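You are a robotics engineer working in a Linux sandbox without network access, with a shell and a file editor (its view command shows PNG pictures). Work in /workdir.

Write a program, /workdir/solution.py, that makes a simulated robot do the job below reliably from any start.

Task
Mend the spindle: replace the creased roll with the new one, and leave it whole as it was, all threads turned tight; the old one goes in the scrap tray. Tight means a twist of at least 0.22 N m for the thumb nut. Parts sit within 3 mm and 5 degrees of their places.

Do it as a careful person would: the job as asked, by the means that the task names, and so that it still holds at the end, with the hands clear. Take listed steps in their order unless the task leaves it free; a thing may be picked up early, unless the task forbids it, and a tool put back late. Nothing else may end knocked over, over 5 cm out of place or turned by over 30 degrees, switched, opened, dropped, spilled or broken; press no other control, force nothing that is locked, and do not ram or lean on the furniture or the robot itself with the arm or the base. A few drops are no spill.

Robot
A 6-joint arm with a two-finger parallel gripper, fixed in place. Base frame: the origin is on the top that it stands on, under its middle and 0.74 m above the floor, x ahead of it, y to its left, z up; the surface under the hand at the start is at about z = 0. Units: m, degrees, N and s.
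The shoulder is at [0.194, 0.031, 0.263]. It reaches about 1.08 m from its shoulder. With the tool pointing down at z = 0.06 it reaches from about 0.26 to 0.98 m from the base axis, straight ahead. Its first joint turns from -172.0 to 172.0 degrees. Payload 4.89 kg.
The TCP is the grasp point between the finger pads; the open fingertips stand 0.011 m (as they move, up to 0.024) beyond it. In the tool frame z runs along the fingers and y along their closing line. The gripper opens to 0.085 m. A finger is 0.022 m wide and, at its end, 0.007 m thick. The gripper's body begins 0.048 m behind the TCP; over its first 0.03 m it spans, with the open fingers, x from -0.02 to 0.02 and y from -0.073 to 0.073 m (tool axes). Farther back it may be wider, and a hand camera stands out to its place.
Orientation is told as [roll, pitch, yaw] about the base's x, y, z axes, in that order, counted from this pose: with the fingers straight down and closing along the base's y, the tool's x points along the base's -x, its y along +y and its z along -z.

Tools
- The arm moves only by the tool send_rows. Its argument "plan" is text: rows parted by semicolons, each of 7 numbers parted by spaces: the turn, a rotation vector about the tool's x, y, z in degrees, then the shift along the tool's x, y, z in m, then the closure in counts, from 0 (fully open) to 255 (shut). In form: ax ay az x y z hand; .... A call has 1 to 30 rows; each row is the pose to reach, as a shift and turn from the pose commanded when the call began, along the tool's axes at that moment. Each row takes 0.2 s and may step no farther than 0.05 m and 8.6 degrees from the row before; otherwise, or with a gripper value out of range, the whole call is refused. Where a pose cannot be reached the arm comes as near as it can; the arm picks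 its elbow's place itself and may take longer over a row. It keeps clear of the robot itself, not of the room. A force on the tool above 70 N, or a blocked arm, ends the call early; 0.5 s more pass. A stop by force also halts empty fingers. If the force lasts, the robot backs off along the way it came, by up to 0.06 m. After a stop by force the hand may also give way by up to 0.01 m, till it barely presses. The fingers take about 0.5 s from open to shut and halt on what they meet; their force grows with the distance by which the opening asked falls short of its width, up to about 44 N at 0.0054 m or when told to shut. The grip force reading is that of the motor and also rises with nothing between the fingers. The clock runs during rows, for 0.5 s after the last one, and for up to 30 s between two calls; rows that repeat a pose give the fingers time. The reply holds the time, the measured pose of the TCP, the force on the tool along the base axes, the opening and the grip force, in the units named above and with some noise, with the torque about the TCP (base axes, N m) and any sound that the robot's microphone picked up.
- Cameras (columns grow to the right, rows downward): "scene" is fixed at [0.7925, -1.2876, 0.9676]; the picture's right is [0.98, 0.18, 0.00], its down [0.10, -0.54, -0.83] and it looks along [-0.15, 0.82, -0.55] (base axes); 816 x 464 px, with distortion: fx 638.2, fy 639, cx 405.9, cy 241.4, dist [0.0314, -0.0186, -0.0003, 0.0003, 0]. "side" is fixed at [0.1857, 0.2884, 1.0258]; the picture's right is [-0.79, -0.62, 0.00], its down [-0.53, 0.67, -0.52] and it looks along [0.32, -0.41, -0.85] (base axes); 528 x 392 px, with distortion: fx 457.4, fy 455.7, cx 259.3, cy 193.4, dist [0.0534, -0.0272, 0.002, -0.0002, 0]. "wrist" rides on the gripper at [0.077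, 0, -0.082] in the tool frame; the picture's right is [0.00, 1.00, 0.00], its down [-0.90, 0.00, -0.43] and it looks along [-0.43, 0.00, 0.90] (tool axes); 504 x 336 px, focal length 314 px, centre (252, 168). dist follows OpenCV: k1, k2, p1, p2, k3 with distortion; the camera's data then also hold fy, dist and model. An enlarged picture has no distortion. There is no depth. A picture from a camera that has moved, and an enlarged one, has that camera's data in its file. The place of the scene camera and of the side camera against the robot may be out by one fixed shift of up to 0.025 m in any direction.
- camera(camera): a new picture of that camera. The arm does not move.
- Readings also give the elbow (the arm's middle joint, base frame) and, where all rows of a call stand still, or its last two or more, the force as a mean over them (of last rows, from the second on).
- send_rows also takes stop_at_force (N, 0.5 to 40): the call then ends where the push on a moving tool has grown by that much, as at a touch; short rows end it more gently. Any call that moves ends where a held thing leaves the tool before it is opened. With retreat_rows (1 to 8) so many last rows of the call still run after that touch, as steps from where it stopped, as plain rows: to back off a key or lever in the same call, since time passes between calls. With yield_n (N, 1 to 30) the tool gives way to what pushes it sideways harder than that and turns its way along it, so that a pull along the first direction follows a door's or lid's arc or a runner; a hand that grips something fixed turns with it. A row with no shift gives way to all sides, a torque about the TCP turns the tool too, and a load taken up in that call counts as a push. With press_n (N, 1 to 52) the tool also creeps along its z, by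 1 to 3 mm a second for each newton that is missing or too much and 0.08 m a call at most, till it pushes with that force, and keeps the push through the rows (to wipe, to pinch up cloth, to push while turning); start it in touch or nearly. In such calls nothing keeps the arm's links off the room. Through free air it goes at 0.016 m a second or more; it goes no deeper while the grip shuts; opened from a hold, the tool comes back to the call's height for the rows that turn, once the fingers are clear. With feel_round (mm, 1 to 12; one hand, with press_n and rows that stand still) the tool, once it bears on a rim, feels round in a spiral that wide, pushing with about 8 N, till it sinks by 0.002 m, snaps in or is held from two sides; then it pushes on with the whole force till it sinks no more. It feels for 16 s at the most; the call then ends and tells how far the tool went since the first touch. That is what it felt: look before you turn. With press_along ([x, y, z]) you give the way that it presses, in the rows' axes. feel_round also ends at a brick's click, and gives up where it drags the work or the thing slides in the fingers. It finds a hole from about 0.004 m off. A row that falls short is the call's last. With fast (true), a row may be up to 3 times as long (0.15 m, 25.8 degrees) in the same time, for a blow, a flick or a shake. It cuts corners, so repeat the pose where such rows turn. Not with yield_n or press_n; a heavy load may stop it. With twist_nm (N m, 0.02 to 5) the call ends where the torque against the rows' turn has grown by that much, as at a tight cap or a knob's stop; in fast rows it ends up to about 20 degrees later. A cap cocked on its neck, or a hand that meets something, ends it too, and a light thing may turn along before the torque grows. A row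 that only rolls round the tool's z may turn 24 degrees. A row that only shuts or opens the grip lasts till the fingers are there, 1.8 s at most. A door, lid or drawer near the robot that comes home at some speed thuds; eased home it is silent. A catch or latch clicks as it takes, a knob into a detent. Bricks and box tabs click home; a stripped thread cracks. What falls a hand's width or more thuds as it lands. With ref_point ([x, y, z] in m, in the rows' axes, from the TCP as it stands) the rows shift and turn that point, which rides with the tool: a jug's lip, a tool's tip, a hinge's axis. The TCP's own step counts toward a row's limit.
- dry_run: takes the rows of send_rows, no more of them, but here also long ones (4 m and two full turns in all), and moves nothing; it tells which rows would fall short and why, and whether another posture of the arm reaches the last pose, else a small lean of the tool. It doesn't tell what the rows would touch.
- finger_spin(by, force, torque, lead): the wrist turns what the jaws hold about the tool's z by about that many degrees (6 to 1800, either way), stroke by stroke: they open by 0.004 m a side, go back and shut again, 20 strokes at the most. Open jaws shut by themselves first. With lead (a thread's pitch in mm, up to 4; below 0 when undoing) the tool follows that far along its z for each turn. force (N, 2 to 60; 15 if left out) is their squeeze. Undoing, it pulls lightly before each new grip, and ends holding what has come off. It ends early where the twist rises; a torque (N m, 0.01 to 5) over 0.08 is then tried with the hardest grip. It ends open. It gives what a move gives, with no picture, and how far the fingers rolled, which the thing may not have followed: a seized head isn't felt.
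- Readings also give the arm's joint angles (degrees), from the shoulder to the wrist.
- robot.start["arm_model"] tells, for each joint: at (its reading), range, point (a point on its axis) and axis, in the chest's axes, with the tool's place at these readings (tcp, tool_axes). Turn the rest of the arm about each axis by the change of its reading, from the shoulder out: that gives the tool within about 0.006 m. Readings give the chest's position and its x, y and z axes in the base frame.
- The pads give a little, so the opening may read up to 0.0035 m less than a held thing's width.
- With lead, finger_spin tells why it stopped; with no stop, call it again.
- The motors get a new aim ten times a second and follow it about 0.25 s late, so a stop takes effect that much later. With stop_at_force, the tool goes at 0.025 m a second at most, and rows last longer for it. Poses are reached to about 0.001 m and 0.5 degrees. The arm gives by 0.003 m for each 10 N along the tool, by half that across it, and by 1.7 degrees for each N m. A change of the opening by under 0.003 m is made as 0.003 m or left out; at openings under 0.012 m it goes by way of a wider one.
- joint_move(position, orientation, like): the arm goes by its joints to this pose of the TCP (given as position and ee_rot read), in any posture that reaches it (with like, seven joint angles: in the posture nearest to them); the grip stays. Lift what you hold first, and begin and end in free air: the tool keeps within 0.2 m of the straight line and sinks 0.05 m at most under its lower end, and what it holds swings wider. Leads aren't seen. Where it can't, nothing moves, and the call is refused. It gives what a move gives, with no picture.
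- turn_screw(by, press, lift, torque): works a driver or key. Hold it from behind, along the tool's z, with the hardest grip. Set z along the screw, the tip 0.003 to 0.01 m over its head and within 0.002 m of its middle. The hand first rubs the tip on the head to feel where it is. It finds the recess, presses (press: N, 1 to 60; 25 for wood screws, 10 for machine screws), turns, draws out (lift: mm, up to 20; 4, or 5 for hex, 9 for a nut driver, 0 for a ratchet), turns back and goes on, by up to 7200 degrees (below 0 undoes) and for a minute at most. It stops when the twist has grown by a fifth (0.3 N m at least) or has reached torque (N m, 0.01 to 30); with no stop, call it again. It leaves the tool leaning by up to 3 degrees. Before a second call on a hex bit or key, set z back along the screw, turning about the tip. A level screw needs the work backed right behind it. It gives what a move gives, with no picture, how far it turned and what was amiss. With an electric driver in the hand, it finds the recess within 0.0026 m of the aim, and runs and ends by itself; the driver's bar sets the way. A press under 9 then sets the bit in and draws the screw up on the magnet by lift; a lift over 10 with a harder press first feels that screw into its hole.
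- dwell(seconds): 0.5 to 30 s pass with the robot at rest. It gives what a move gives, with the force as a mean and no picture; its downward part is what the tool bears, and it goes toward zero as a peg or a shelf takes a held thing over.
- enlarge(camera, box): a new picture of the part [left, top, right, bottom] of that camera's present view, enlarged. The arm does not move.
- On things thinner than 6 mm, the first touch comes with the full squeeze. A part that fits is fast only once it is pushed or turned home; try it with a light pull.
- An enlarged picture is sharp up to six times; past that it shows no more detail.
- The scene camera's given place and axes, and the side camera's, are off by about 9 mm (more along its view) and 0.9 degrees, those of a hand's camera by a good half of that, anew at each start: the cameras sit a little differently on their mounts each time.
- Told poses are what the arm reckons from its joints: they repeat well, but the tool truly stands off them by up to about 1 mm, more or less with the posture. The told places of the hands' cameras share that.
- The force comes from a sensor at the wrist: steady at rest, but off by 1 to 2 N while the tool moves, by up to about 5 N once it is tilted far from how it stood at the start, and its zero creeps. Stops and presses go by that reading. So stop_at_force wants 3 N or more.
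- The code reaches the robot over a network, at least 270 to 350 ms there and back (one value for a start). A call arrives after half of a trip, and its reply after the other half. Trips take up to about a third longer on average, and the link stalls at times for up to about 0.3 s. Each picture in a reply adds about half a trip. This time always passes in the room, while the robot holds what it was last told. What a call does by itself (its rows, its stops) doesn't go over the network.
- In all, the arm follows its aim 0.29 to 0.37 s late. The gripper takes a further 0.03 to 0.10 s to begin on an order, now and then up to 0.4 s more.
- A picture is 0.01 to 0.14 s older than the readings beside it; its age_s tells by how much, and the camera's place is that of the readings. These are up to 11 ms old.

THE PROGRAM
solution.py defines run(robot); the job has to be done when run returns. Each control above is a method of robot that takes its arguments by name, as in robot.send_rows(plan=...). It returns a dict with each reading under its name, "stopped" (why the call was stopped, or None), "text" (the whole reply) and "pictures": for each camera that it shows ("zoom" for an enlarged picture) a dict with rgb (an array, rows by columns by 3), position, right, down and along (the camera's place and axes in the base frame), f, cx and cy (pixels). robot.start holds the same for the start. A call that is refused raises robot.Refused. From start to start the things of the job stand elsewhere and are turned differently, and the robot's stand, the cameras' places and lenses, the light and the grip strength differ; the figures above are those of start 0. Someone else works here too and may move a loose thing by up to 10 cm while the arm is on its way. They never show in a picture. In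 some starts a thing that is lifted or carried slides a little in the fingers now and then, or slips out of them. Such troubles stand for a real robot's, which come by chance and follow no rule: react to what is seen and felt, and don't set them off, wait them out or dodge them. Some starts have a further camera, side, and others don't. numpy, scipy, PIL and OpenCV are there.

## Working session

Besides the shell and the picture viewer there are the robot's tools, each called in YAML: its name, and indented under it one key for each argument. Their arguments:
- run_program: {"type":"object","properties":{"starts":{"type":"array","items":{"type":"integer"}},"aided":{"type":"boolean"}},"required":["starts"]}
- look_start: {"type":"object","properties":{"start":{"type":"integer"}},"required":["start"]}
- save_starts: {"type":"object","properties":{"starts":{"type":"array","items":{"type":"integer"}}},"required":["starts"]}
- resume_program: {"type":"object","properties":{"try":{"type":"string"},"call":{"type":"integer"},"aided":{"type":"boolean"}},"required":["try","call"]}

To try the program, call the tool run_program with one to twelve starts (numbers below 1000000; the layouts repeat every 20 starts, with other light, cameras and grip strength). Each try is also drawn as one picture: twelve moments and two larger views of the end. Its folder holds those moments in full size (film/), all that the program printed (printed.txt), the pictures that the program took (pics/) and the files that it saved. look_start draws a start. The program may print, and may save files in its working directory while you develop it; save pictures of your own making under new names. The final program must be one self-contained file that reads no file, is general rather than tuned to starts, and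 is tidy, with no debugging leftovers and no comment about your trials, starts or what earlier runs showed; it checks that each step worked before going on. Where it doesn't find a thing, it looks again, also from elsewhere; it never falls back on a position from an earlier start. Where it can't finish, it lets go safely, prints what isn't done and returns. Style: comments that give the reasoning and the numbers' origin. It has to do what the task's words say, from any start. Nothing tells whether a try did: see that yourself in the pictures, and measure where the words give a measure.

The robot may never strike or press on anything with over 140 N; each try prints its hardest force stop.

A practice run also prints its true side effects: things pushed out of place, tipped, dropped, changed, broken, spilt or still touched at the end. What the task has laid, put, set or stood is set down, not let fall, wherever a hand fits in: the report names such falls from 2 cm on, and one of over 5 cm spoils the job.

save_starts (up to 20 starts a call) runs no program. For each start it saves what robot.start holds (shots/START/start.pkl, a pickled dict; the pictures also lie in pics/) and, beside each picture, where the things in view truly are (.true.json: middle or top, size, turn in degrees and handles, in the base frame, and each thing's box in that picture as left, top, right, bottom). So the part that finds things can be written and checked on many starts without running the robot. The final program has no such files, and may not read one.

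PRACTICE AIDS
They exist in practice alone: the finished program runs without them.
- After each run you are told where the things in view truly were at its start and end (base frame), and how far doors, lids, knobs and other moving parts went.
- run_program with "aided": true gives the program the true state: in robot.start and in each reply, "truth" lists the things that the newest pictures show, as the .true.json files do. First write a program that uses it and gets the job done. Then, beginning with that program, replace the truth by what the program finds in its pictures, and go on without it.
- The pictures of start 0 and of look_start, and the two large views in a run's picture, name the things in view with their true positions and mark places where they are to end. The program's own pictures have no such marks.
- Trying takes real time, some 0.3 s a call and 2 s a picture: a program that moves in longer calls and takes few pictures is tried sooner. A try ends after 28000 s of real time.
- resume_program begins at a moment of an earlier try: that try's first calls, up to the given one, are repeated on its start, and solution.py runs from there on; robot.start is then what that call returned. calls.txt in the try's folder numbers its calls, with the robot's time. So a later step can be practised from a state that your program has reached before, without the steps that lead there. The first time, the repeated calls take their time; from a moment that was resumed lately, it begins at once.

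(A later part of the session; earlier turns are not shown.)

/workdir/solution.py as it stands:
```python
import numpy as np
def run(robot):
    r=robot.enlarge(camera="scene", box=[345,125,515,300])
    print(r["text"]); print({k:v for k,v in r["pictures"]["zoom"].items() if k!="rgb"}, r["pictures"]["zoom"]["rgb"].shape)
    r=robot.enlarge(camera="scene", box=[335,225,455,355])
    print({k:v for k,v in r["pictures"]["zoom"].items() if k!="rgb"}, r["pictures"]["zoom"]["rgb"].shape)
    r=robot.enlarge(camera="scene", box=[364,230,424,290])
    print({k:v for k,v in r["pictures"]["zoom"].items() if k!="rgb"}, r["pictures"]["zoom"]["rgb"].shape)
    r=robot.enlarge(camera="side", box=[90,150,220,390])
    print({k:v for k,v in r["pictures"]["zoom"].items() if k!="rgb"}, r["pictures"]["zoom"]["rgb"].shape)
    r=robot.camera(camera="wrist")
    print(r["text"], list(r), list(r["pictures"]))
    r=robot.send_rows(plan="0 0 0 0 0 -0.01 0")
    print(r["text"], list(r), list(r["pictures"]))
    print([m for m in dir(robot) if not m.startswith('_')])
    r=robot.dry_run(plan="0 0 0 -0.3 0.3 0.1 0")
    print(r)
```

```bash
cd /workdir; ls -R runs/002_start0; cat runs/002_start0/calls.txt; head -c 1500 runs/002_start0/printed.txt
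```

```text
runs/002_start0:
calls.txt
film
film.png
pics
printed.txt
solution.py

runs/002_start0/film:
00_0s.png
01_0s.png
02_0s.png
03_0s.png
04_0s.png
05_0s.png
06_4s.png
07_4s.png
08_4s.png
09_4s.png
10_4s.png
11_4s.png

runs/002_start0/pics:
000_scene.json
000_scene.png
000_side.json
000_side.png
000_wrist.json
000_wrist.png
001_zoom.json
001_zoom.png
002_zoom.json
002_zoom.png
003_zoom.json
003_zoom.png
004_zoom.json
004_zoom.png
005_wrist.json
005_wrist.png
1 0.2 s enlarge
2 0.7 s enlarge
3 1.1 s enlarge
4 1.6 s enlarge
5 2.2 s camera
6 3.6 s send_rows
7 3.9 s dry_run
2.63 times; it has an f, cx and cy of its own
{'position': array([ 0.7925, -1.2876,  0.9676]), 'right': array([0.9835, 0.1808, 0.    ]), 'down': array([ 0.0997, -0.5424, -0.8342]), 'along': array([-0.1508,  0.8204, -0.5515]), 'f': 1677.3, 'cx': 344.7, 'cy': 305.0, 'age_s': 0.082} (459, 816, 3)
{'position': array([ 0.7925, -1.2876,  0.9676]), 'right': array([0.9835, 0.1808, 0.    ]), 'down': array([ 0.0997, -0.5424, -0.8342]), 'along': array([-0.1508,  0.8204, -0.5515]), 'f': 2258.9, 'cx': 446.5, 'cy': 57.8, 'age_s': 0.086} (459, 816, 3)
{'position': array([ 0.7925, -1.2876,  0.9676]), 'right': array([0.9835, 0.1808, 0.    ]), 'down': array([ 0.0997, -0.5424, -0.8342]), 'along': array([-0.1508,  0.8204, -0.5515]), 'f': 4884.3, 'cx': 498.7, 'cy': 87.2, 'age_s': 0.091} (459, 816, 3)
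{'position': array([0.1857, 0.2884, 1.0258]), 'right': array([-0.7867, -0.6173,  0.    ]), 'down': array([-0.5268,  0.6714, -0.5213]), 'along': array([ 0.3218, -0.4101, -0.8534]), 'f': 752.9, 'cx': 434.2, 'cy': 71.6, 'age_s': 0.079} (393, 528, 3)
taken ['stopped', 'text', 'taken', 'truth', 'pictures'] ['wrist']
clock: 3.6
position: [0.3024, -0.4478, 0.461]
ee_rot: [0.0, 0.0, 0.0]
ft_force: [0.0, 0.1, -0.1]
ft_torque: [-0.02, 0.01, -0.01]
opening: 0.0851
gripper_force: 0.1
joint angles: [-76.8, -0.1, 0.0, 87.8, 87.7, 90.0, -76.8]
elbow: [0.067, 0.002, 0.6882]
joints allow a turn about the tool's z of: [250.0, -90.0]
chest position: [-0.0001, 0.0001, 0.2631]
chest axes: [[1.0, 0.0, 0.0], [0.0, 1.0, 0.0
```

View /workdir/runs/002_start0/pics/001_zoom.png

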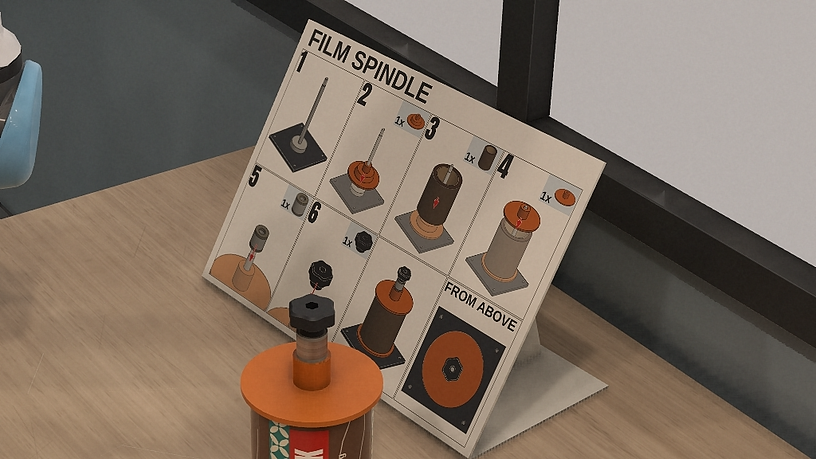

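View /workdir/runs/002_start0/pics/002_zoom.png

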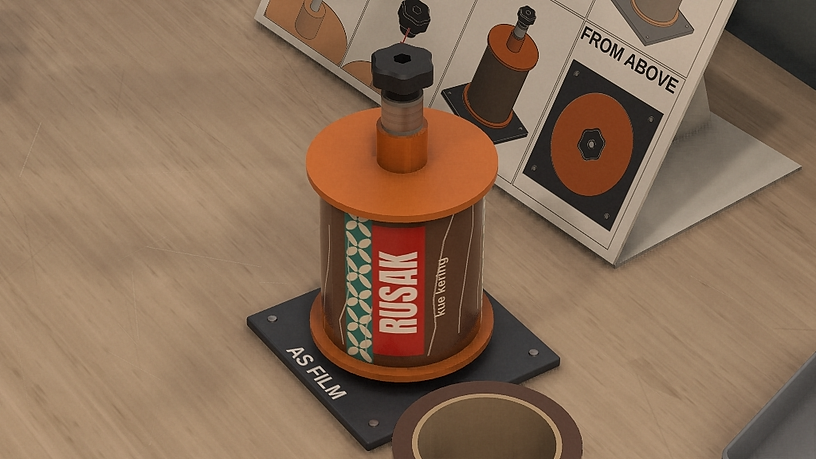

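View /workdir/runs/002_start0/pics/003_zoom.png

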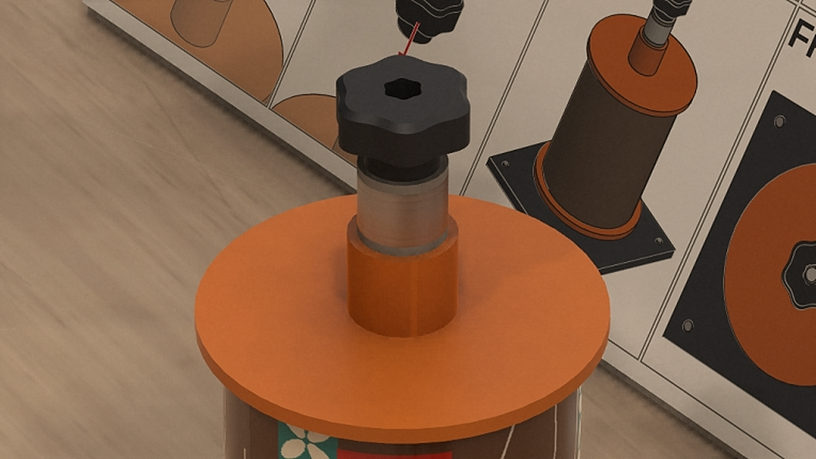

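```bash
mkdir -p /workdir/dev; cd /workdir; cat > dev/lib0.py <<'EOF'
import numpy as np, cv2, pickle
from scipy.spatial.transform import Rotation as Rot
DOWN=np.diag([-1.,1.,-1.])
def facing(yaw): return Rot.from_euler("z",yaw,degrees=True).as_matrix()@DOWN
def counts(w): return int(round(np.clip(255*(1-w/0.085),0,255)))
class Arm:
    def __init__(s,robot,hand=0):
        s.robot=robot; s.r=robot.start; s.hand=hand; s.log=[]
    @property
    def p(s): return np.array(s.r["position"],float)
    @property
    def R(s): return Rot.from_euler("xyz",s.r["ee_rot"],degrees=True).as_matrix()@DOWN
    def take(s,r,tag=""):
        if "position" in r: s.r=r
        known=("clock","position","ee_rot","ft_","opening","gripper_force","joint","elbow","chest")
        extra=[l for l in r["text"].split("\n") if not l.startswith(known)]
        print(tag,"t",r.get("clock"),"p",r.get("position"),"rot",r.get("ee_rot"),"F",r.get("ft_force"),"T",r.get("ft_torque"),"op",r.get("opening"),"g",r.get("gripper_force"),"STOP" if r["stopped"] else "",r["stopped"] or "",extra or "")
        return r
    def rows(s,rows,tag="",**kw):
        plan="; ".join(" ".join("%.5f"%v for v in row[:6])+" %d"%row[6] for row in rows)
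        s.hand=rows[-1][6]
        return s.take(s.robot.send_rows(plan=plan,**kw),tag)
    def goto(s,p,R,step=0.04,tag="goto",**kw):
        if np.isscalar(R): R=facing(R)
        for _ in range(5):
            d=s.R.T@(np.array(p)-s.p); a=Rot.from_matrix(s.R.T@R).as_rotvec(degrees=True)
            n=max(1,int(np.ceil(max(np.linalg.norm(d)/step,np.linalg.norm(a)/8))))
            m=min(n,30)
            r=s.rows([[*(a*k/n),*(d*k/n),s.hand] for k in range(1,m+1)],tag,**kw)
            if m==n or r["stopped"]: return r
    def shift(s,d,step=0.02,tag="shift",**kw):
        d=s.R.T@np.array(d,float); n=max(1,int(np.ceil(np.linalg.norm(d)/step)))
        return s.rows([[0,0,0,*(d*k/n),s.hand] for k in range(1,n+1)],tag,**kw)
    def grip(s,c,n=2,**kw):
        return s.rows([[0,0,0,0,0,0,c]]*n,"grip %d"%c,**kw)
    def look(s,cam="wrist",box=None):
        r=s.robot.camera(camera=cam) if box is None else s.robot.enlarge(camera=cam,box=box)
        pic=r["pictures"][cam if box is None else "zoom"]
        s.truth=r.get("truth")
        return pic
    def tell(s,*names):
        for t in s.truth or []:
            if not names or t["name"] in names: print("   TRUE",t["name"],t.get("centre",t.get("top")),t["yaw"],t.get("tilt"),t.get("foot_top_z"))
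def true(robot,name,r=None):
    for t in (r or robot.start)["truth"]:
        if t["name"]==name: return np.array(t.get("centre",t.get("top")))
EOF
cat > dev/e1.py <<'EOF'
def run(robot):
    a=Arm(robot)
    c=true(robot,"thumb nut")
    a.goto([c[0],c[1],0.40],-45)
    a.look()
    a.goto([c[0],c[1],0.28],-45)
    a.look()
    a.look(box=[152,120,352,253])
    a.goto([c[0],c[1],0.25],-45)
    a.look()
    a.grip(counts(0.055))
    a.goto([c[0],c[1],0.222],-45,stop_at_force=8)
    a.look()
    a.grip(counts(0.034))
    a.look()
    a.grip(255)
    a.look("scene",[364,230,424,290]); a.tell("thumb nut")
    r=a.take(robot.finger_spin(by=-360,force=30,lead=-1.5),"spin")
    a.look("scene",[364,230,424,290]); a.tell("thumb nut")
EOF
cat dev/lib0.py dev/e1.py > solution.py
```

```text
(no output)
```

run_program:
  starts: [0]
  aided: true

```text
start 0: the program ran to its end; ended at 65 s after 16 calls; force stops 0; side effects: none; picture: runs/003_start0/film.png
truly, at the start (base frame, m): lower flange middle [0.559, -0.148, 0.041], turned -45.0 degrees; new roll middle [0.65, -0.363, 0.06], turned 77.0 degrees; upper flange middle [0.559, -0.148, 0.153], turned -45.0 degrees; brake sleeve middle [0.559, -0.148, 0.188], turned -45.0 degrees; thumb nut middle [0.559, -0.148, 0.212], turned -45.0 degrees; creased roll middle [0.559, -0.148, 0.085], turned -45.0 degrees; film scrap top [0.885, -0.216, 0.004], turned -26.0 degrees
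truly, at the end (base frame, m): lower flange middle [0.559, -0.148, 0.041], turned -45.0 degrees; new roll middle [0.65, -0.363, 0.06], turned 77.0 degrees; upper flange middle [0.559, -0.149, 0.153], turned -45.0 degrees; brake sleeve middle [0.559, -0.149, 0.188], turned -45.0 degrees; thumb nut middle [0.559, -0.148, 0.213], turned -44.0 degrees; creased roll middle [0.559, -0.149, 0.085], turned -45.0 degrees; film scrap top [0.885, -0.216, 0.004], turned -26.0 degrees; film spindle leaflet middle [0.583, 0.167, 0.133], turned -39.0 degrees; scrap tray middle [0.885, -0.216, 0.018], turned -26.0 degrees
goto t 3.0 p [0.5594, -0.1477, 0.4002] rot [0.1, 0.2, -45.1] F [-0.2, 0.0, 0.0] T [-0.01, -0.04, 0.0] op 0.0851 g 0.0   
goto t 5.2 p [0.559, -0.1485, 0.2802] rot [-0.2, -0.1, -45.1] F [0.3, 0.4, -0.1] T [-0.06, 0.04, 0.02] op 0.0851 g 0.0   
goto t 7.3 p [0.5587, -0.1483, 0.25] rot [-0.2, -0.1, -45.1] F [0.3, 0.4, 0.4] T [-0.06, 0.05, 0.02] op 0.0851 g 0.0   
grip 90 t 9.6 p [0.5587, -0.1484, 0.2502] rot [-0.1, -0.1, -44.6] F [0.3, 0.4, 0.4] T [-0.06, 0.04, 0.03] op 0.0552 g 0.0   ['mean force: [0.52, 0.31, 0.52]']
goto t 11.7 p [0.5594, -0.148, 0.222] rot [-0.1, -0.1, -45.1] F [0.3, 0.1, 0.4] T [-0.02, 0.03, 0.02] op 0.0552 g 0.0   
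grip 153 t 14.0 p [0.5591, -0.1487, 0.2224] rot [0.0, 0.2, -45.1] F [-2.6, -4.0, 0.4] T [0.06, 0.09, 0.03] op 0.0389 g 27.8   ['mean force: [-2.31, -3.09, 0.69]']
grip 255 t 15.9 p [0.5591, -0.1487, 0.2224] rot [0.0, 0.2, -45.1] F [-2.7, -4.5, 0.4] T [0.11, 0.07, 0.03] op 0.0389 g 43.3   ['mean force: [-3.03, -4.16, 0.45]']
   TRUE thumb nut [0.559, -0.148, 0.212] -45.0 0 [0.2, 0.224]
spin t 63.9 p [0.5583, -0.1486, 0.2243] rot [0.6, -0.1, -45.4] F [0.2, 0.1, 0.2] T [-0.01, 0.04, 0.0] op 0.0571 g 0.0   ['mean force: [0.17, 0.27, 0.01]', 'fingers rolled: -360.0', 'strokes: 5']
   TRUE thumb nut [0.559, -0.148, 0.213] -44.0 0 [0.201, 0.225]
```

```bash
cd /workdir; cat > dev/mont.py <<'EOF'
import sys,cv2,numpy as np
def mont(out,files,cols=3,w=600):
    ims=[]
    for f in files:
        im=cv2.imread(f) if isinstance(f,str) else f
        h=int(w*2/3); k=min(w/im.shape[1],h/im.shape[0])
        im=cv2.resize(im,None,fx=k,fy=k,interpolation=cv2.INTER_AREA if k<1 else cv2.INTER_CUBIC)
        c=np.zeros((h,w,3),np.uint8); c[:min(h,im.shape[0]),:min(w,im.shape[1])]=im[:h,:w]
        if isinstance(f,str): cv2.putText(c,f.split('/')[-1][:-4],(4,16),0,0.5,(0,255,0),1)
        ims.append(c)
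    while len(ims)%cols: ims.append(np.zeros_like(ims[0]))
    cv2.imwrite(out,np.vstack([np.hstack(ims[i:i+cols]) for i in range(0,len(ims),cols)]))
if __name__=="__main__":
    mont('/workdir/m.png',sys.argv[3:],int(sys.argv[1]),int(sys.argv[2]))
EOF
ls runs/003_start0/pics/*.png; python3 dev/mont.py 3 504 $(ls runs/003_start0/pics/*.png | tail -n +4); cat runs/003_start0/printed.txt | tail -3; cat runs/003_start0/calls.txt
```

```text
runs/003_start0/pics/000_scene.png
runs/003_start0/pics/000_side.png
runs/003_start0/pics/000_wrist.png
runs/003_start0/pics/002_wrist.png
runs/003_start0/pics/005_wrist.png
runs/003_start0/pics/006_zoom.png
runs/003_start0/pics/008_wrist.png
runs/003_start0/pics/012_wrist.png
runs/003_start0/pics/014_wrist.png
runs/003_start0/pics/016_zoom.png
runs/003_start0/pics/019_zoom.png
   TRUE thumb nut [0.559, -0.148, 0.212] -45.0 0 [0.2, 0.224]
spin t 63.9 p [0.5583, -0.1486, 0.2243] rot [0.6, -0.1, -45.4] F [0.2, 0.1, 0.2] T [-0.01, 0.04, 0.0] op 0.0571 g 0.0   ['mean force: [0.17, 0.27, 0.01]', 'fingers rolled: -360.0', 'strokes: 5']
   TRUE thumb nut [0.559, -0.148, 0.213] -44.0 0 [0.201, 0.225]
1 3.0 s send_rows
2 3.3 s camera
3 5.2 s send_rows
4 5.5 s camera
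5 6.0 s enlarge
6 7.3 s send_rows
7 7.7 s camera
8 9.6 s send_rows
9 11.7 s send_rows
10 12.0 s camera
11 14.0 s send_rows
12 14.3 s camera
13 15.9 s send_rows
14 16.2 s enlarge
15 63.9 s finger_spin
16 64.2 s enlarge
```

View /workdir/m.png

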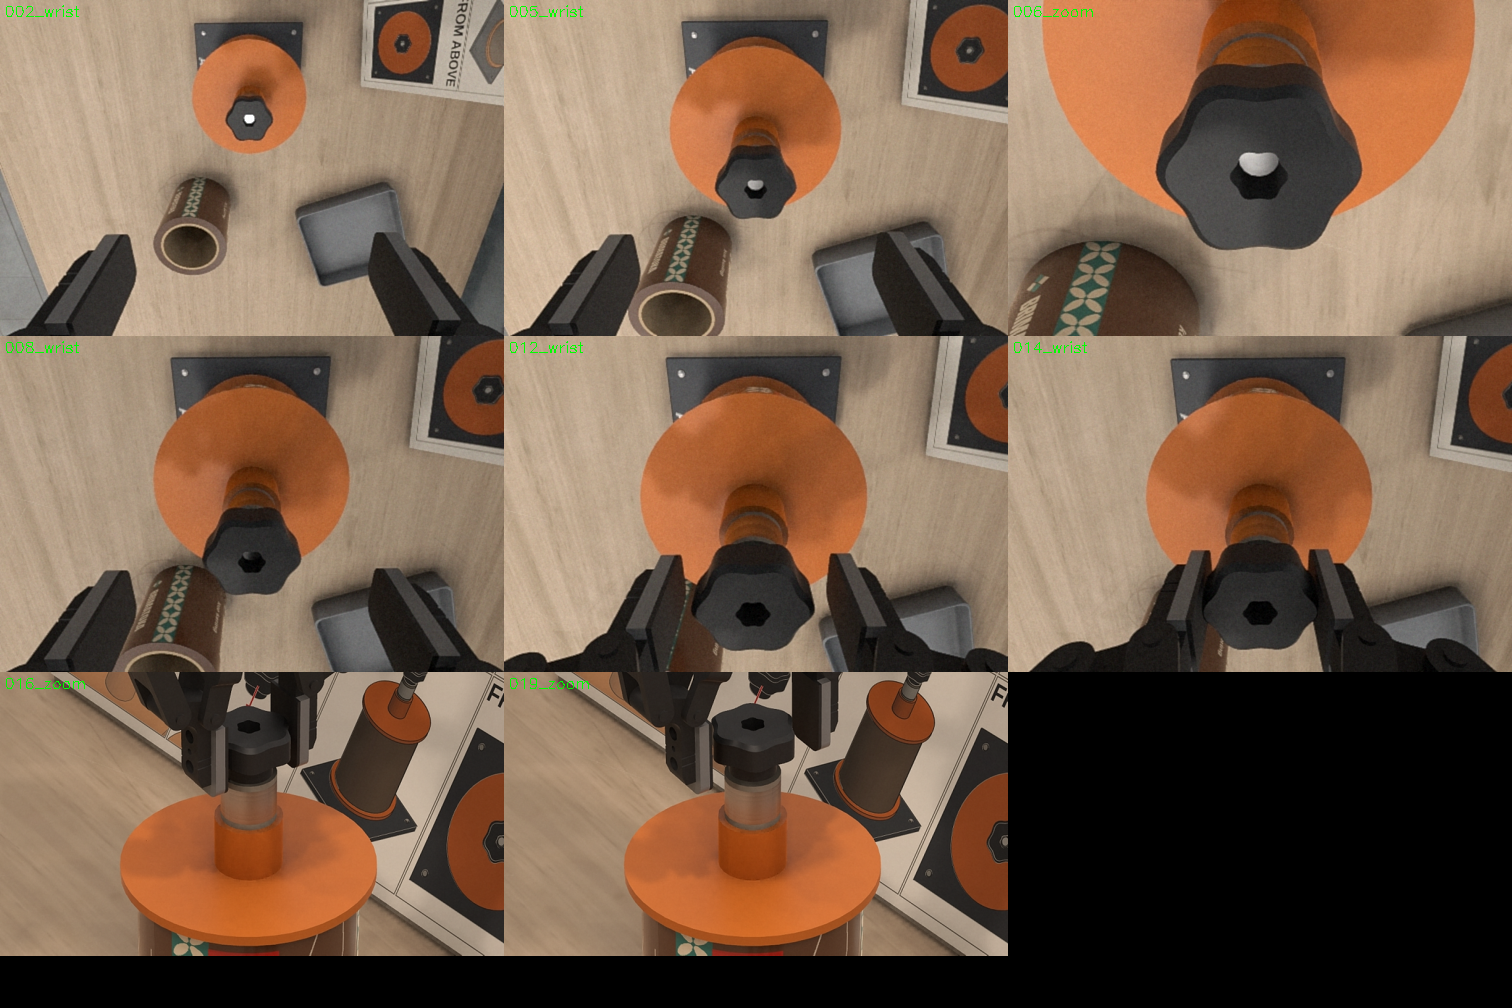

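```bash
cd /workdir; cat > dev/e2.py <<'EOF'
def run(robot):
    a=Arm(robot)
    for i in range(4):
        r=a.take(robot.finger_spin(by=-1080,force=20,lead=-1.5),"spin")
        print(r["joint angles"])
        a.look("scene",[364,220,424,280]); a.tell("thumb nut")
        if r["opening"]<0.042: break
    a.hand=255
    a.shift([0,0,0.03])
    a.look("scene",[364,220,424,280]); a.tell("thumb nut")
    a.look()
EOF
cat dev/lib0.py dev/e2.py > solution.py
```

```text
(no output)
```

resume_program:
  try: "runs/003_start0"
  call: 15
  aided: true

```text
start 0: the program ran to its end; ended at 234 s after 9 calls; force stops 0; side effects: film knob is still touched; picture: runs/004_start0/film.png
truly, at the start (base frame, m): lower flange middle [0.559, -0.148, 0.041], turned -45.0 degrees; new roll middle [0.65, -0.363, 0.06], turned 77.0 degrees; upper flange middle [0.559, -0.148, 0.153], turned -45.0 degrees; brake sleeve middle [0.559, -0.148, 0.188], turned -45.0 degrees; thumb nut middle [0.559, -0.148, 0.212], turned -45.0 degrees; creased roll middle [0.559, -0.148, 0.085], turned -45.0 degrees; film scrap top [0.885, -0.216, 0.004], turned -26.0 degrees
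truly, at the end (base frame, m): lower flange middle [0.559, -0.148, 0.041], turned -45.0 degrees; new roll middle [0.65, -0.363, 0.06], turned 77.0 degrees; upper flange middle [0.559, -0.149, 0.153], turned -45.0 degrees; brake sleeve middle [0.559, -0.149, 0.188], turned -45.0 degrees; thumb nut middle [0.559, -0.149, 0.256], turned 117.0 degrees; creased roll middle [0.559, -0.149, 0.085], turned -45.0 degrees; film scrap top [0.885, -0.216, 0.004], turned -26.0 degrees; film spindle leaflet middle [0.583, 0.167, 0.133], turned -39.0 degrees; scrap tray middle [0.885, -0.216, 0.018], turned -26.0 degrees
spin t 133.2 p [0.5583, -0.1481, 0.2282] rot [0.5, -0.2, 114.8] F [-0.1, 0.3, -0.4] T [-0.05, -0.01, 0.01] op 0.0571 g 0.0   ['mean force: [0.01, 0.39, -0.21]', 'fingers rolled: -880.0', 'strokes: 6']
[-31.4, 10.0, 0.0, 112.5, 122.1, 90.3, -146.1]
   TRUE thumb nut [0.559, -0.148, 0.217] 117.0 0 [0.205, 0.229]
spin t 197.6 p [0.5581, -0.1481, 0.2323] rot [0.1, 0.0, 114.9] F [0.1, -0.3, 0.1] T [0.04, 0.03, 0.01] op 0.0571 g 0.0   ['mean force: [0.14, -0.29, -0.08]', 'fingers rolled: -720.0', 'strokes: 5']
[-31.5, 9.5, 0.0, 112.5, 122.0, 90.0, -146.4]
   TRUE thumb nut [0.559, -0.148, 0.22] 117.0 0 [0.208, 0.232]
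spin t 230.4 p [0.5584, -0.1485, 0.2389] rot [-0.1, -0.2, 115.0] F [0.0, 0.1, -1.0] T [-0.01, 0.01, 0.0] op 0.0389 g 43.8 STOP it has come off its thread and is still held ['fingers rolled: -360.0', 'strokes: 3', 'stopped: it has come off its thread and is still held']
[-31.6, 9.0, 0.0, 111.9, 120.9, 89.8, -146.6]
   TRUE thumb nut [0.559, -0.149, 0.226] 117.0 0 [0.214, 0.238]
shift t 232.3 p [0.5584, -0.1482, 0.269] rot [-0.1, -0.2, 115.0] F [0.2, 0.4, -0.8] T [-0.05, 0.04, -0.01] op 0.0389 g 43.1   
   TRUE thumb nut [0.559, -0.149, 0.256] 117.0 0 [0.244, 0.268]
```

```bash
cd /workdir; python3 dev/mont.py 2 600 $(ls runs/004_start0/pics/*.png | tail -n 2); cat runs/004_start0/calls.txt | tail -12
```

```text
13 15.9 s send_rows
14 16.2 s enlarge
15 63.9 s finger_spin
16 133.2 s finger_spin
17 133.5 s enlarge
18 197.6 s finger_spin
19 197.9 s enlarge
20 230.4 s finger_spin
21 230.8 s enlarge
22 232.3 s send_rows
23 232.7 s enlarge
24 233.2 s camera
```

View /workdir/m.png

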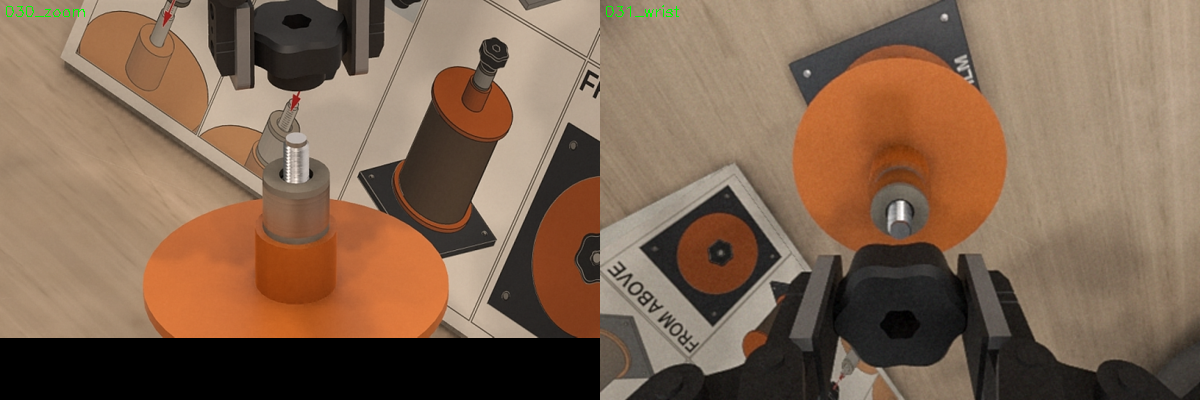

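```bash
cd /workdir; cat > dev/cam.py <<'EOF'
import numpy as np, cv2, pickle, json
def project(pic,P):
    d=np.asarray(P,float)-pic["position"]
    z=d@np.asarray(pic["along"]); x=d@np.asarray(pic["right"])/z; y=d@np.asarray(pic["down"])/z
    if "dist" in pic:
        k1,k2,p1,p2,k3=pic["dist"]; r2=x*x+y*y; g=1+r2*(k1+r2*(k2+r2*k3))
        x,y=x*g+2*p1*x*y+p2*(r2+2*x*x), y*g+p1*(r2+2*y*y)+2*p2*x*y
    return np.stack([pic["cx"]+pic["f"]*x, pic["cy"]+pic.get("fy",pic["f"])*y],-1)
def load(f):
    p=json.load(open(f[:-4]+".json")); p={k:(np.array(v) if isinstance(v,list) else v) for k,v in p.items()}
    p["rgb"]=cv2.imread(f)[...,::-1].copy(); return p
def start(s): return pickle.load(open(f'/workdir/shots/{s}/start.pkl','rb'))
def truth(s):
    o={}
    for c in ['scene','side','wrist']:
        try:
            for t in json.load(open(f'/workdir/shots/{s}/pics/000_{c}.true.json'))['things']: o[t['name']]=t
        except FileNotFoundError: pass
    return o
EOF
python3 - <<'EOF'
import sys; sys.path.insert(0,'dev')
from cam import *
ims=[]
for s in range(20):
    d=start(s); T=truth(s); yaw=np.radians(T['thumb nut']['yaw'])
    u,v=np.meshgrid(np.arange(-0.1,1.3,0.004),np.arange(0.8,-0.3,-0.004))
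    P=np.stack([u*np.cos(yaw)-v*np.sin(yaw),u*np.sin(yaw)+v*np.cos(yaw),0*u],-1)
    uv=project(d['pictures']['scene'],P).astype(np.float32)
    im=cv2.remap(d['pictures']['scene']['rgb'][...,::-1],uv[...,0],uv[...,1],cv2.INTER_LINEAR)
    for a in np.arange(0,1.3,0.2): im[::4,int((a+.1)/.004)]=(0,255,0)
    for a in np.arange(-0.2,.8,0.2): im[int((.8-a)/.004),::4]=(0,255,0)
    loc=lambda p:(round(p[0]*np.cos(yaw)+p[1]*np.sin(yaw),2),round(-p[0]*np.sin(yaw)+p[1]*np.cos(yaw),2))
    print(s,[ (k[:6],*map(float,loc(T[k].get('centre',T[k].get('top'))))) for k in T if k in('thumb nut','new roll','film scrap','film spindle leaflet')])
    ims.append(im)
cv2.imwrite('m.png',np.vstack([np.hstack(ims[i*5:i*5+5]) for i in range(4)]))
EOF
```

```text
0 [('new ro', 0.72, 0.2), ('thumb ', 0.5, 0.29), ('film s', 0.78, 0.47)]
1 [('new ro', 0.64, 0.2), ('thumb ', 0.45, 0.29), ('film s', 0.66, 0.47)]
2 [('new ro', 0.69, 0.03), ('thumb ', 0.5, 0.14), ('film s', 0.83, 0.22), ('film s', 0.33, 0.4)]
3 [('new ro', 0.7, 0.11), ('thumb ', 0.5, 0.19), ('film s', 0.89, 0.23)]
4 [('new ro', 0.72, 0.19), ('thumb ', 0.55, 0.24), ('film s', 0.8, 0.49), ('film s', 0.2, 0.52)]
5 [('new ro', 0.6, 0.21), ('thumb ', 0.45, 0.14), ('film s', 0.8, 0.26)]
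6 [('new ro', 0.77, 0.18), ('thumb ', 0.55, 0.29), ('film s', 0.82, 0.52)]
7 [('new ro', 0.75, 0.05), ('thumb ', 0.55, 0.19), ('film s', 0.86, 0.28)]
8 [('new ro', 0.68, 0.2), ('thumb ', 0.5, 0.29), ('film s', 0.74, 0.44)]
9 [('new ro', 0.71, 0.19), ('thumb ', 0.55, 0.19), ('film s', 0.93, 0.31), ('film s', 0.19, 0.48)]
10 [('new ro', 0.66, -0.02), ('thumb ', 0.5, 0.14), ('film s', 0.83, 0.35)]
11 [('new ro', 0.65, 0.14), ('thumb ', 0.5, 0.29), ('film s', 0.78, 0.46), ('film s', 0.31, 0.55)]
12 [('new ro', 0.64, 0.21), ('thumb ', 0.45, 0.29), ('film s', 0.75, 0.46)]
13 [('new ro', 0.65, 0.14), ('thumb ', 0.45, 0.19), ('film s', 0.8, 0.37)]
14 [('new ro', 0.71, 0.2), ('thumb ', 0.55, 0.19), ('film s', 0.93, 0.31)]
15 [('new ro', 0.62, 0.02), ('thumb ', 0.45, 0.09), ('film s', 0.73, 0.3)]
16 [('new ro', 0.73, 0.18), ('thumb ', 0.45, 0.29), ('film s', 0.66, 0.41), ('film s', 0.28, 0.5)]
17 [('new ro', 0.78, 0.04), ('thumb ', 0.5, 0.14), ('film s', 0.77, 0.34), ('film s', 0.12, 0.33)]
18 [('new ro', 0.61, 0.39), ('thumb ', 0.45, 0.29), ('film s', 0.82, 0.41), ('film s', 0.17, 0.51)]
19 [('new ro', 0.73, 0.12), ('thumb ', 0.55, 0.24), ('film s', 0.88, 0.3)]
```

View /workdir/m.png

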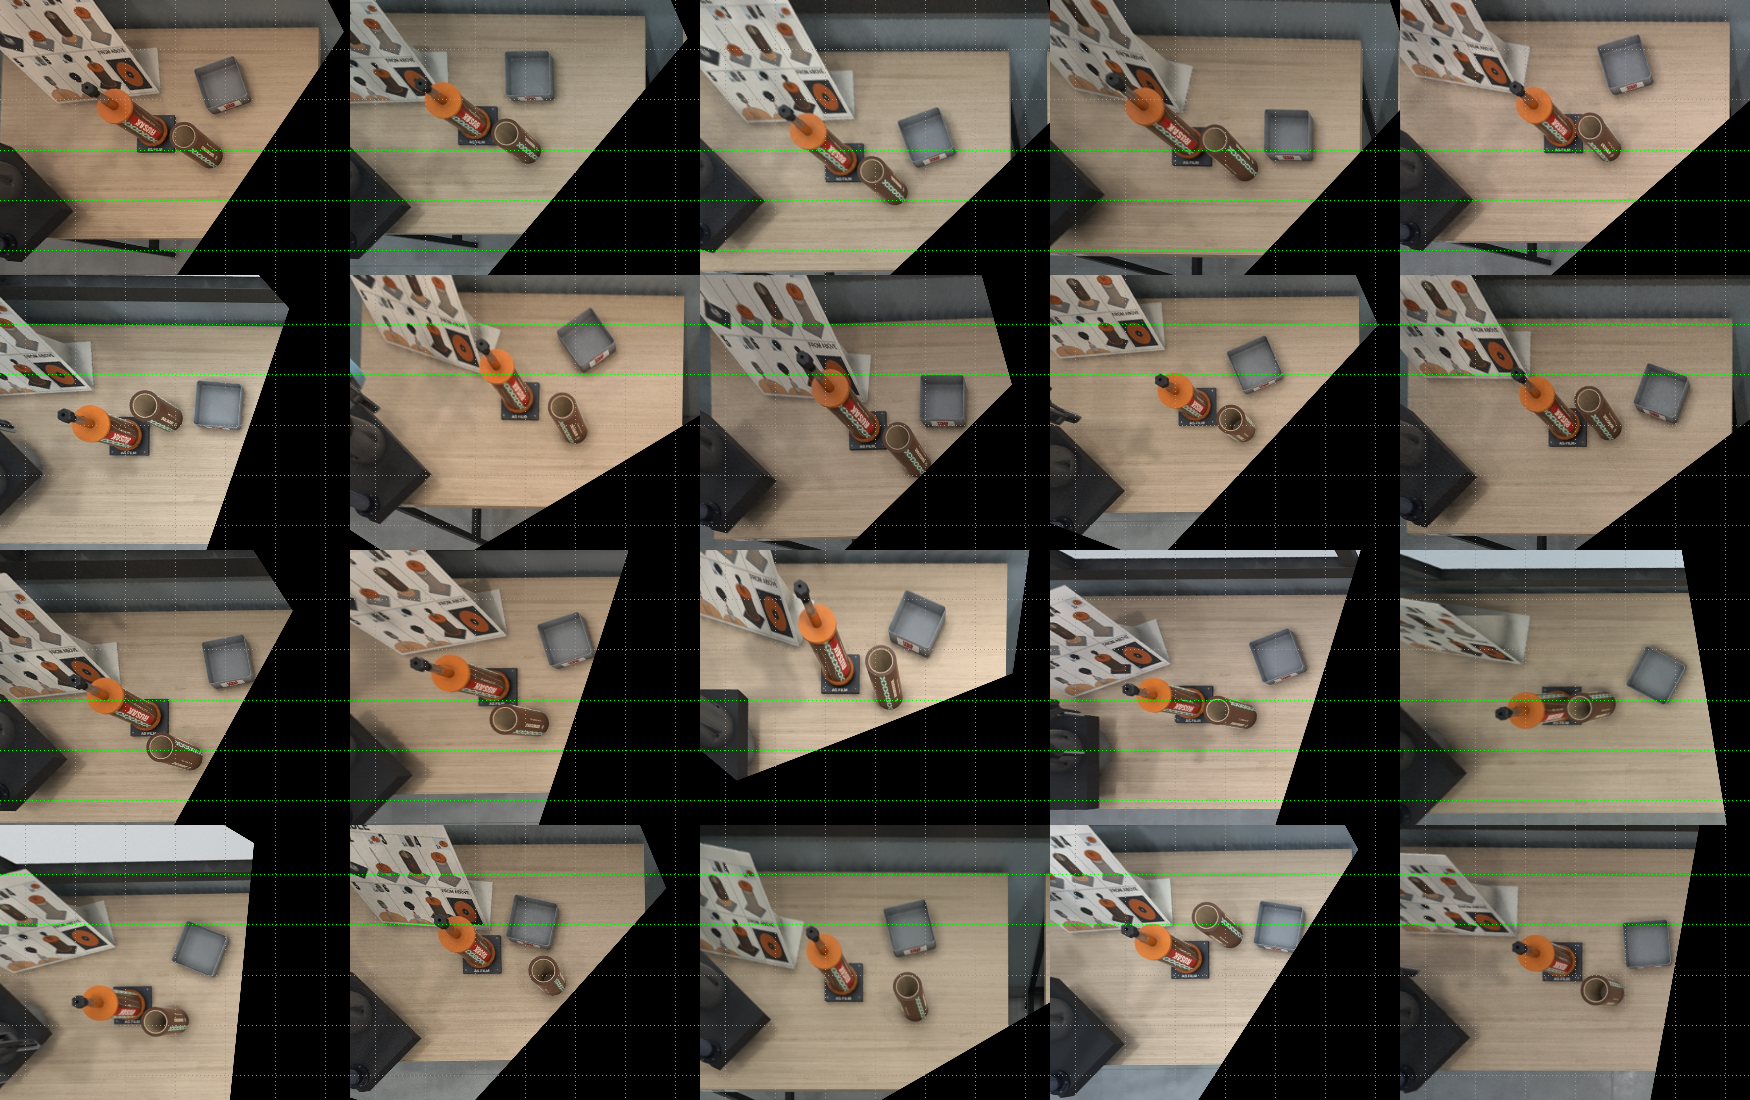

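```bash
cd /workdir; cat > dev/e3.py <<'EOF'
def uv(u,v): return np.array([(u+v)*0.70711,(v-u)*0.70711])
def run(robot):
    a=Arm(robot,255)
    c=np.array([0.5586,-0.1485])
    N,S,Fl=uv(0.38,0.10),uv(0.46,0.0),uv(0.55,0.08)
    a.goto([*N,0.27],-45)
    a.goto([*N,0.035],-45)
    a.shift([0,0,-0.015],step=0.002,stop_at_force=4)
    a.grip(counts(0.055))
    a.shift([0,0,0.06]); a.look(); a.tell("thumb nut")
    # finger tip lengths
    for w in (0.085,0.055,0.039,0.026,0.014,0.0):
        a.grip(counts(w))
        a.goto([*uv(0.38,0.0),0.08],-45) if w==0.085 else None
        a.goto([*uv(0.38,0.0),0.028],-45)
        a.shift([0,0,-0.02],step=0.001,stop_at_force=3,tag="tip %.3f"%w)
        a.shift([0,0,0.02])
    a.grip(counts(0.045))
    a.goto([*uv(0.38,0.0),0.28],-45)
    a.goto([*c,0.28],-45)
    a.look(); a.look(box=[192,150,312,230])
    a.goto([*c,0.206],-45,stop_at_force=8)
    a.grip(255); a.look()
    a.shift([0,0,0.06],step=0.01)
    a.look(); a.look("scene",[364,220,424,280]); a.tell("brake sleeve")
    a.goto([*S,0.27],-45)
    a.goto([*S,0.04],-45)
    a.shift([0,0,-0.015],step=0.002,stop_at_force=4)
    a.grip(counts(0.045))
    a.shift([0,0,0.06]); a.look(); a.tell("brake sleeve")
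    a.grip(counts(0.05))
    a.goto([*S,0.28],-45)
    a.goto([*c,0.28],-45)
    a.look(); a.look(box=[192,130,312,210])
    a.goto([*c,0.179],-45,stop_at_force=8)
    a.grip(255); a.look()
    a.shift([0,0,0.11],step=0.01)
    a.look(); a.look("scene",[344,220,444,320]); a.tell("upper flange")
    a.goto([*Fl,0.29],-45)
    a.goto([*Fl,0.06],-45)
    a.shift([0,0,-0.015],step=0.002,stop_at_force=4)
    a.grip(counts(0.05))
    a.shift([0,0,0.06]); a.look(); a.tell("upper flange")
    a.goto([*Fl,0.30],-45)
    a.goto([*c,0.30],-45)
    a.look()
EOF
cat dev/lib0.py dev/e3.py > solution.py
```

```text
(no output)
```

resume_program:
  try: "runs/004_start0"
  call: 22
  aided: true

```text
start 0: the program ran to its end; ended at 351 s after 68 calls; force stops 0; side effects: none; picture: runs/005_start0/film.png
truly, at the start (base frame, m): lower flange middle [0.559, -0.148, 0.041], turned -45.0 degrees; new roll middle [0.65, -0.363, 0.06], turned 77.0 degrees; upper flange middle [0.559, -0.148, 0.153], turned -45.0 degrees; brake sleeve middle [0.559, -0.148, 0.188], turned -45.0 degrees; thumb nut middle [0.559, -0.148, 0.212], turned -45.0 degrees; creased roll middle [0.559, -0.148, 0.085], turned -45.0 degrees; film scrap top [0.885, -0.216, 0.004], turned -26.0 degrees
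truly, at the end (base frame, m): lower flange middle [0.559, -0.148, 0.041], turned -45.0 degrees; new roll middle [0.65, -0.363, 0.06], turned 77.0 degrees; upper flange middle [0.447, -0.334, 0.024], turned -45.0 degrees; brake sleeve middle [0.325, -0.325, 0.012], turned -46.0 degrees; thumb nut middle [0.34, -0.198, 0.012], turned -43.0 degrees; creased roll middle [0.559, -0.148, 0.085], turned -45.0 degrees; film scrap top [0.885, -0.216, 0.004], turned -26.0 degrees; film spindle leaflet middle [0.583, 0.167, 0.133], turned -39.0 degrees; scrap tray middle [0.885, -0.216, 0.018], turned -26.0 degrees
0 p [0.3255, -0.3249, 0.0306] rot [0.2, 0.1, -45.2] F [-0.4, 0.2, 0.3] T [-0.02, -0.05, 0.02] op 0.0451 g 0.1   ['mean force: [-0.18, -0.03, 0.28]']
shift t 315.6 p [0.3254, -0.3251, 0.0905] rot [0.2, 0.1, -45.2] F [-0.1, 0.3, -0.3] T [-0.04, -0.02, 0.0] op 0.0451 g 0.1   
   TRUE brake sleeve [0.325, -0.325, 0.012] -46.0 0 [0.0, 0.024]
grip 105 t 317.7 p [0.3255, -0.3252, 0.0904] rot [0.2, 0.1, -45.2] F [-0.1, -0.1, -0.2] T [0.02, -0.02, 0.01] op 0.0501 g 0.0   ['mean force: [-0.09, 0.27, -0.46]']
goto t 319.7 p [0.3254, -0.3245, 0.2803] rot [0.2, 0.0, -45.2] F [0.0, -0.2, -0.5] T [0.04, 0.0, -0.01] op 0.0501 g 0.0   
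goto t 322.3 p [0.5583, -0.1477, 0.2783] rot [-0.2, 0.1, -44.9] F [-0.1, 0.2, -0.2] T [-0.03, -0.03, 0.01] op 0.0501 g 0.1   
goto t 328.3 p [0.5581, -0.1487, 0.179] rot [0.0, 0.1, -44.9] F [0.1, -0.2, 0.6] T [0.03, 0.01, 0.02] op 0.0501 g 0.0   
grip 255 t 330.5 p [0.5581, -0.1487, 0.1793] rot [0.0, 0.1, -44.9] F [-0.1, -0.1, 0.5] T [0.02, 0.0, 0.01] op 0.0319 g 43.0   ['mean force: [-0.1, -0.14, 0.57]']
shift t 334.2 p [0.5577, -0.1486, 0.2886] rot [0.0, 0.1, -44.9] F [0.1, 0.3, -1.8] T [-0.04, 0.0, 0.0] op 0.0319 g 43.4   
   TRUE upper flange [0.558, -0.149, 0.262] -45.0 0 [0.238, 0.285]
goto t 337.3 p [0.4452, -0.3324, 0.2906] rot [0.0, 0.1, -44.9] F [0.1, 0.4, -0.9] T [-0.05, 0.03, 0.01] op 0.0319 g 43.7   
goto t 339.5 p [0.4467, -0.3336, 0.0601] rot [0.0, 0.0, -44.9] F [-0.4, -0.3, -0.7] T [0.05, -0.05, 0.03] op 0.0319 g 43.3   
shift t 341.9 p [0.4467, -0.3336, 0.0505] rot [0.0, 0.1, -44.9] F [0.5, -0.1, 0.5] T [0.03, 0.03, 0.03] op 0.0319 g 43.3 STOP stopped in row 8: the force on the tool changed by as much as was asked; the commanded pose now lies on the row's line, as far along as the tool got ["stopped in row 8: the force on the tool changed by as much as was asked; the commanded pose now lies on the row's line, as far along as the tool got"]
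grip 105 t 343.5 p [0.4467, -0.3334, 0.0504] rot [-0.3, -0.3, -44.9] F [0.1, 0.0, 0.0] T [0.01, 0.01, 0.03] op 0.0501 g 0.1   ['mean force: [0.27, 0.17, 0.18]']
shift t 345.3 p [0.4462, -0.333, 0.1106] rot [-0.3, -0.4, -44.9] F [0.2, -0.3, -0.3] T [0.05, 0.02, 0.0] op 0.0501 g 0.1   
   TRUE upper flange [0.447, -0.334, 0.024] -45.0 0 [0.0, 0.047]
goto t 347.8 p [0.4455, -0.3336, 0.2996] rot [0.2, -0.1, -45.3] F [0.5, 0.1, -0.3] T [0.0, 0.07, 0.0] op 0.0501 g 0.0   
goto t 350.0 p [0.5585, -0.1482, 0.3002] rot [0.0, 0.3, -44.8] F [-0.1, 0.1, -0.1] T [-0.01, -0.03, 0.02] op 0.0501 g 0.1
```

```bash
cd /workdir; cut -c1-150 runs/005_start0/printed.txt | grep -v "^goto" | head -42 | grep -v "^shift t.*g 0.[01]   $" ; ls runs/005_start0/pics/*.png | wc -l;  python3 dev/mont.py 4 420 $(ls runs/005_start0/pics/*.png | tail -n 15)
```

```text
shift t 241.9 p [0.34, -0.1984, 0.0246] rot [0.1, 0.2, -44.9] F [0.0, 0.0, -0.8] T [0.0, 0.02, 0.02] op 0.0389 g 43.1 STOP stopped in row 8: the force
grip 90 t 243.5 p [0.34, -0.1984, 0.0246] rot [0.1, 0.1, -44.9] F [-0.4, -0.1, -0.7] T [0.02, -0.04, 0.02] op 0.0552 g 0.0   ['mean force: [-0.36, 0.0
   TRUE thumb nut [0.34, -0.198, 0.012] -43.0 0 [0.0, 0.024]
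grip 0 t 247.1 p [0.3395, -0.1979, 0.0849] rot [0.0, 0.0, -44.9] F [-0.3, -0.1, -0.3] T [0.01, -0.04, -0.01] op 0.0851 g 0.0   ['mean force: [-0.1, -0
tip 0.085 t 255.0 p [0.2694, -0.2688, 0.0108] rot [0.0, -0.1, -45.4] F [0.1, -0.3, 0.6] T [0.04, 0.02, 0.04] op 0.0851 g 0.1 STOP stopped in row 20: t
grip 90 t 257.7 p [0.2693, -0.2687, 0.0302] rot [0.0, -0.1, -45.4] F [-0.4, 0.1, -0.3] T [-0.02, -0.05, 0.01] op 0.0552 g 0.0   ['mean force: [-0.2, 0
tip 0.055 t 262.0 p [0.2685, -0.2687, 0.0199] rot [0.0, -0.1, -44.9] F [0.1, -0.5, 0.5] T [0.07, 0.02, 0.02] op 0.0552 g 0.0 STOP stopped in row 11: t
shift t 263.3 p [0.2685, -0.2686, 0.0403] rot [0.0, -0.2, -44.9] F [0.2, -0.2, -0.5] T [0.03, 0.03, 0.0] op 0.0552 g 0.2   
grip 138 t 264.9 p [0.2686, -0.2686, 0.0403] rot [0.0, -0.1, -44.9] F [-0.2, -0.3, -0.4] T [0.04, -0.03, 0.0] op 0.0392 g 0.1   ['mean force: [0.17, -
tip 0.039 t 268.4 p [0.2684, -0.269, 0.0225] rot [0.0, -0.1, -44.9] F [0.0, -0.2, 0.6] T [0.02, 0.01, 0.03] op 0.0392 g 0.0 STOP stopped in row 8: the
grip 177 t 271.2 p [0.2688, -0.2687, 0.0423] rot [-0.4, 0.1, -44.9] F [-0.3, 0.5, -0.1] T [-0.06, -0.03, 0.0] op 0.0263 g 0.0   ['mean force: [-0.33, 
tip 0.026 t 274.6 p [0.269, -0.2691, 0.0237] rot [0.3, 0.2, -44.9] F [0.0, -0.1, 0.4] T [0.01, 0.01, 0.02] op 0.0263 g 0.1 STOP stopped in row 7: the 
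grip 213 t 277.6 p [0.2687, -0.2687, 0.0435] rot [0.3, 0.2, -44.9] F [0.3, 0.3, -0.2] T [-0.04, 0.05, -0.01] op 0.0143 g 0.0   ['mean force: [0.08, 0.
tip 0.014 t 281.0 p [0.2691, -0.269, 0.0244] rot [0.0, -0.2, -44.9] F [0.0, 0.0, 0.7] T [0.0, 0.01, 0.03] op 0.0143 g 0.0 STOP stopped in row 7: the f
grip 255 t 284.0 p [0.2689, -0.2688, 0.0444] rot [0.0, -0.3, -45.4] F [0.3, 0.2, -0.7] T [-0.02, 0.05, -0.01] op 0.0 g 31.7   ['mean force: [0.31, 0.1
tip 0.000 t 287.3 p [0.2684, -0.2686, 0.0239] rot [-0.1, 0.4, -44.8] F [0.2, 0.2, 0.5] T [-0.04, 0.02, 0.03] op 0.0 g 31.6 STOP stopped in row 6: the 
shift t 288.4 p [0.2681, -0.2689, 0.044] rot [-0.2, 0.4, -44.8] F [-0.1, -0.2, -0.6] T [0.02, 0.0, -0.01] op 0.0 g 31.5   
grip 120 t 290.2 p [0.2681, -0.2689, 0.0439] rot [-0.1, 0.4, -44.8] F [0.1, -0.1, -0.8] T [0.01, 0.02, 0.0] op 0.0448 g 0.0   ['mean force: [0.16, 0.0
grip 255 t 301.7 p [0.5587, -0.1494, 0.2065] rot [-0.1, -0.1, -44.8] F [-0.2, -0.2, 0.2] T [0.03, 0.0, 0.02] op 0.026 g 43.7   ['mean force: [-0.02, 0
shift t 304.3 p [0.5581, -0.1491, 0.2661] rot [-0.1, -0.1, -44.8] F [-0.4, 0.0, -0.7] T [0.0, -0.05, -0.01] op 0.026 g 43.8   
   TRUE brake sleeve [0.558, -0.149, 0.248] -45.0 0 [0.236, 0.26]
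shift t 312.4 p [0.3254, -0.3249, 0.0306] rot [0.2, 0.1, -45.2] F [-0.1, -0.2, 0.4] T [0.04, -0.02, 0.03] op 0.026 g 43.5 STOP stopped in row 8: the f
grip 120 t 314.0 p [0.3255, -0.3249, 0.0306] rot [0.2, 0.1, -45.2] F [-0.4, 0.2, 0.3] T [-0.02, -0.05, 0.02] op 0.0451 g 0.1   ['mean force: [-0.18, -
   TRUE brake sleeve [0.325, -0.325, 0.012] -46.0 0 [0.0, 0.024]
grip 105 t 317.7 p [0.3255, -0.3252, 0.0904] rot [0.2, 0.1, -45.2] F [-0.1, -0.1, -0.2] T [0.02, -0.02, 0.01] op 0.0501 g 0.0   ['mean force: [-0.09, 
grip 255 t 330.5 p [0.5581, -0.1487, 0.1793] rot [0.0, 0.1, -44.9] F [-0.1, -0.1, 0.5] T [0.02, 0.0, 0.01] op 0.0319 g 43.0   ['mean force: [-0.1, -0.
shift t 334.2 p [0.5577, -0.1486, 0.2886] rot [0.0, 0.1, -44.9] F [0.1, 0.3, -1.8] T [-0.04, 0.0, 0.0] op 0.0319 g 43.4   
   TRUE upper flange [0.558, -0.149, 0.262] -45.0 0 [0.238, 0.285]
shift t 341.9 p [0.4467, -0.3336, 0.0505] rot [0.0, 0.1, -44.9] F [0.5, -0.1, 0.5] T [0.03, 0.03, 0.03] op 0.0319 g 43.3 STOP stopped in row 8: the fo
grip 105 t 343.5 p [0.4467, -0.3334, 0.0504] rot [-0.3, -0.3, -44.9] F [0.1, 0.0, 0.0] T [0.01, 0.01, 0.03] op 0.0501 g 0.1   ['mean force: [0.27, 0.1
   TRUE upper flange [0.447, -0.334, 0.024] -45.0 0 [0.0, 0.047]
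14
```

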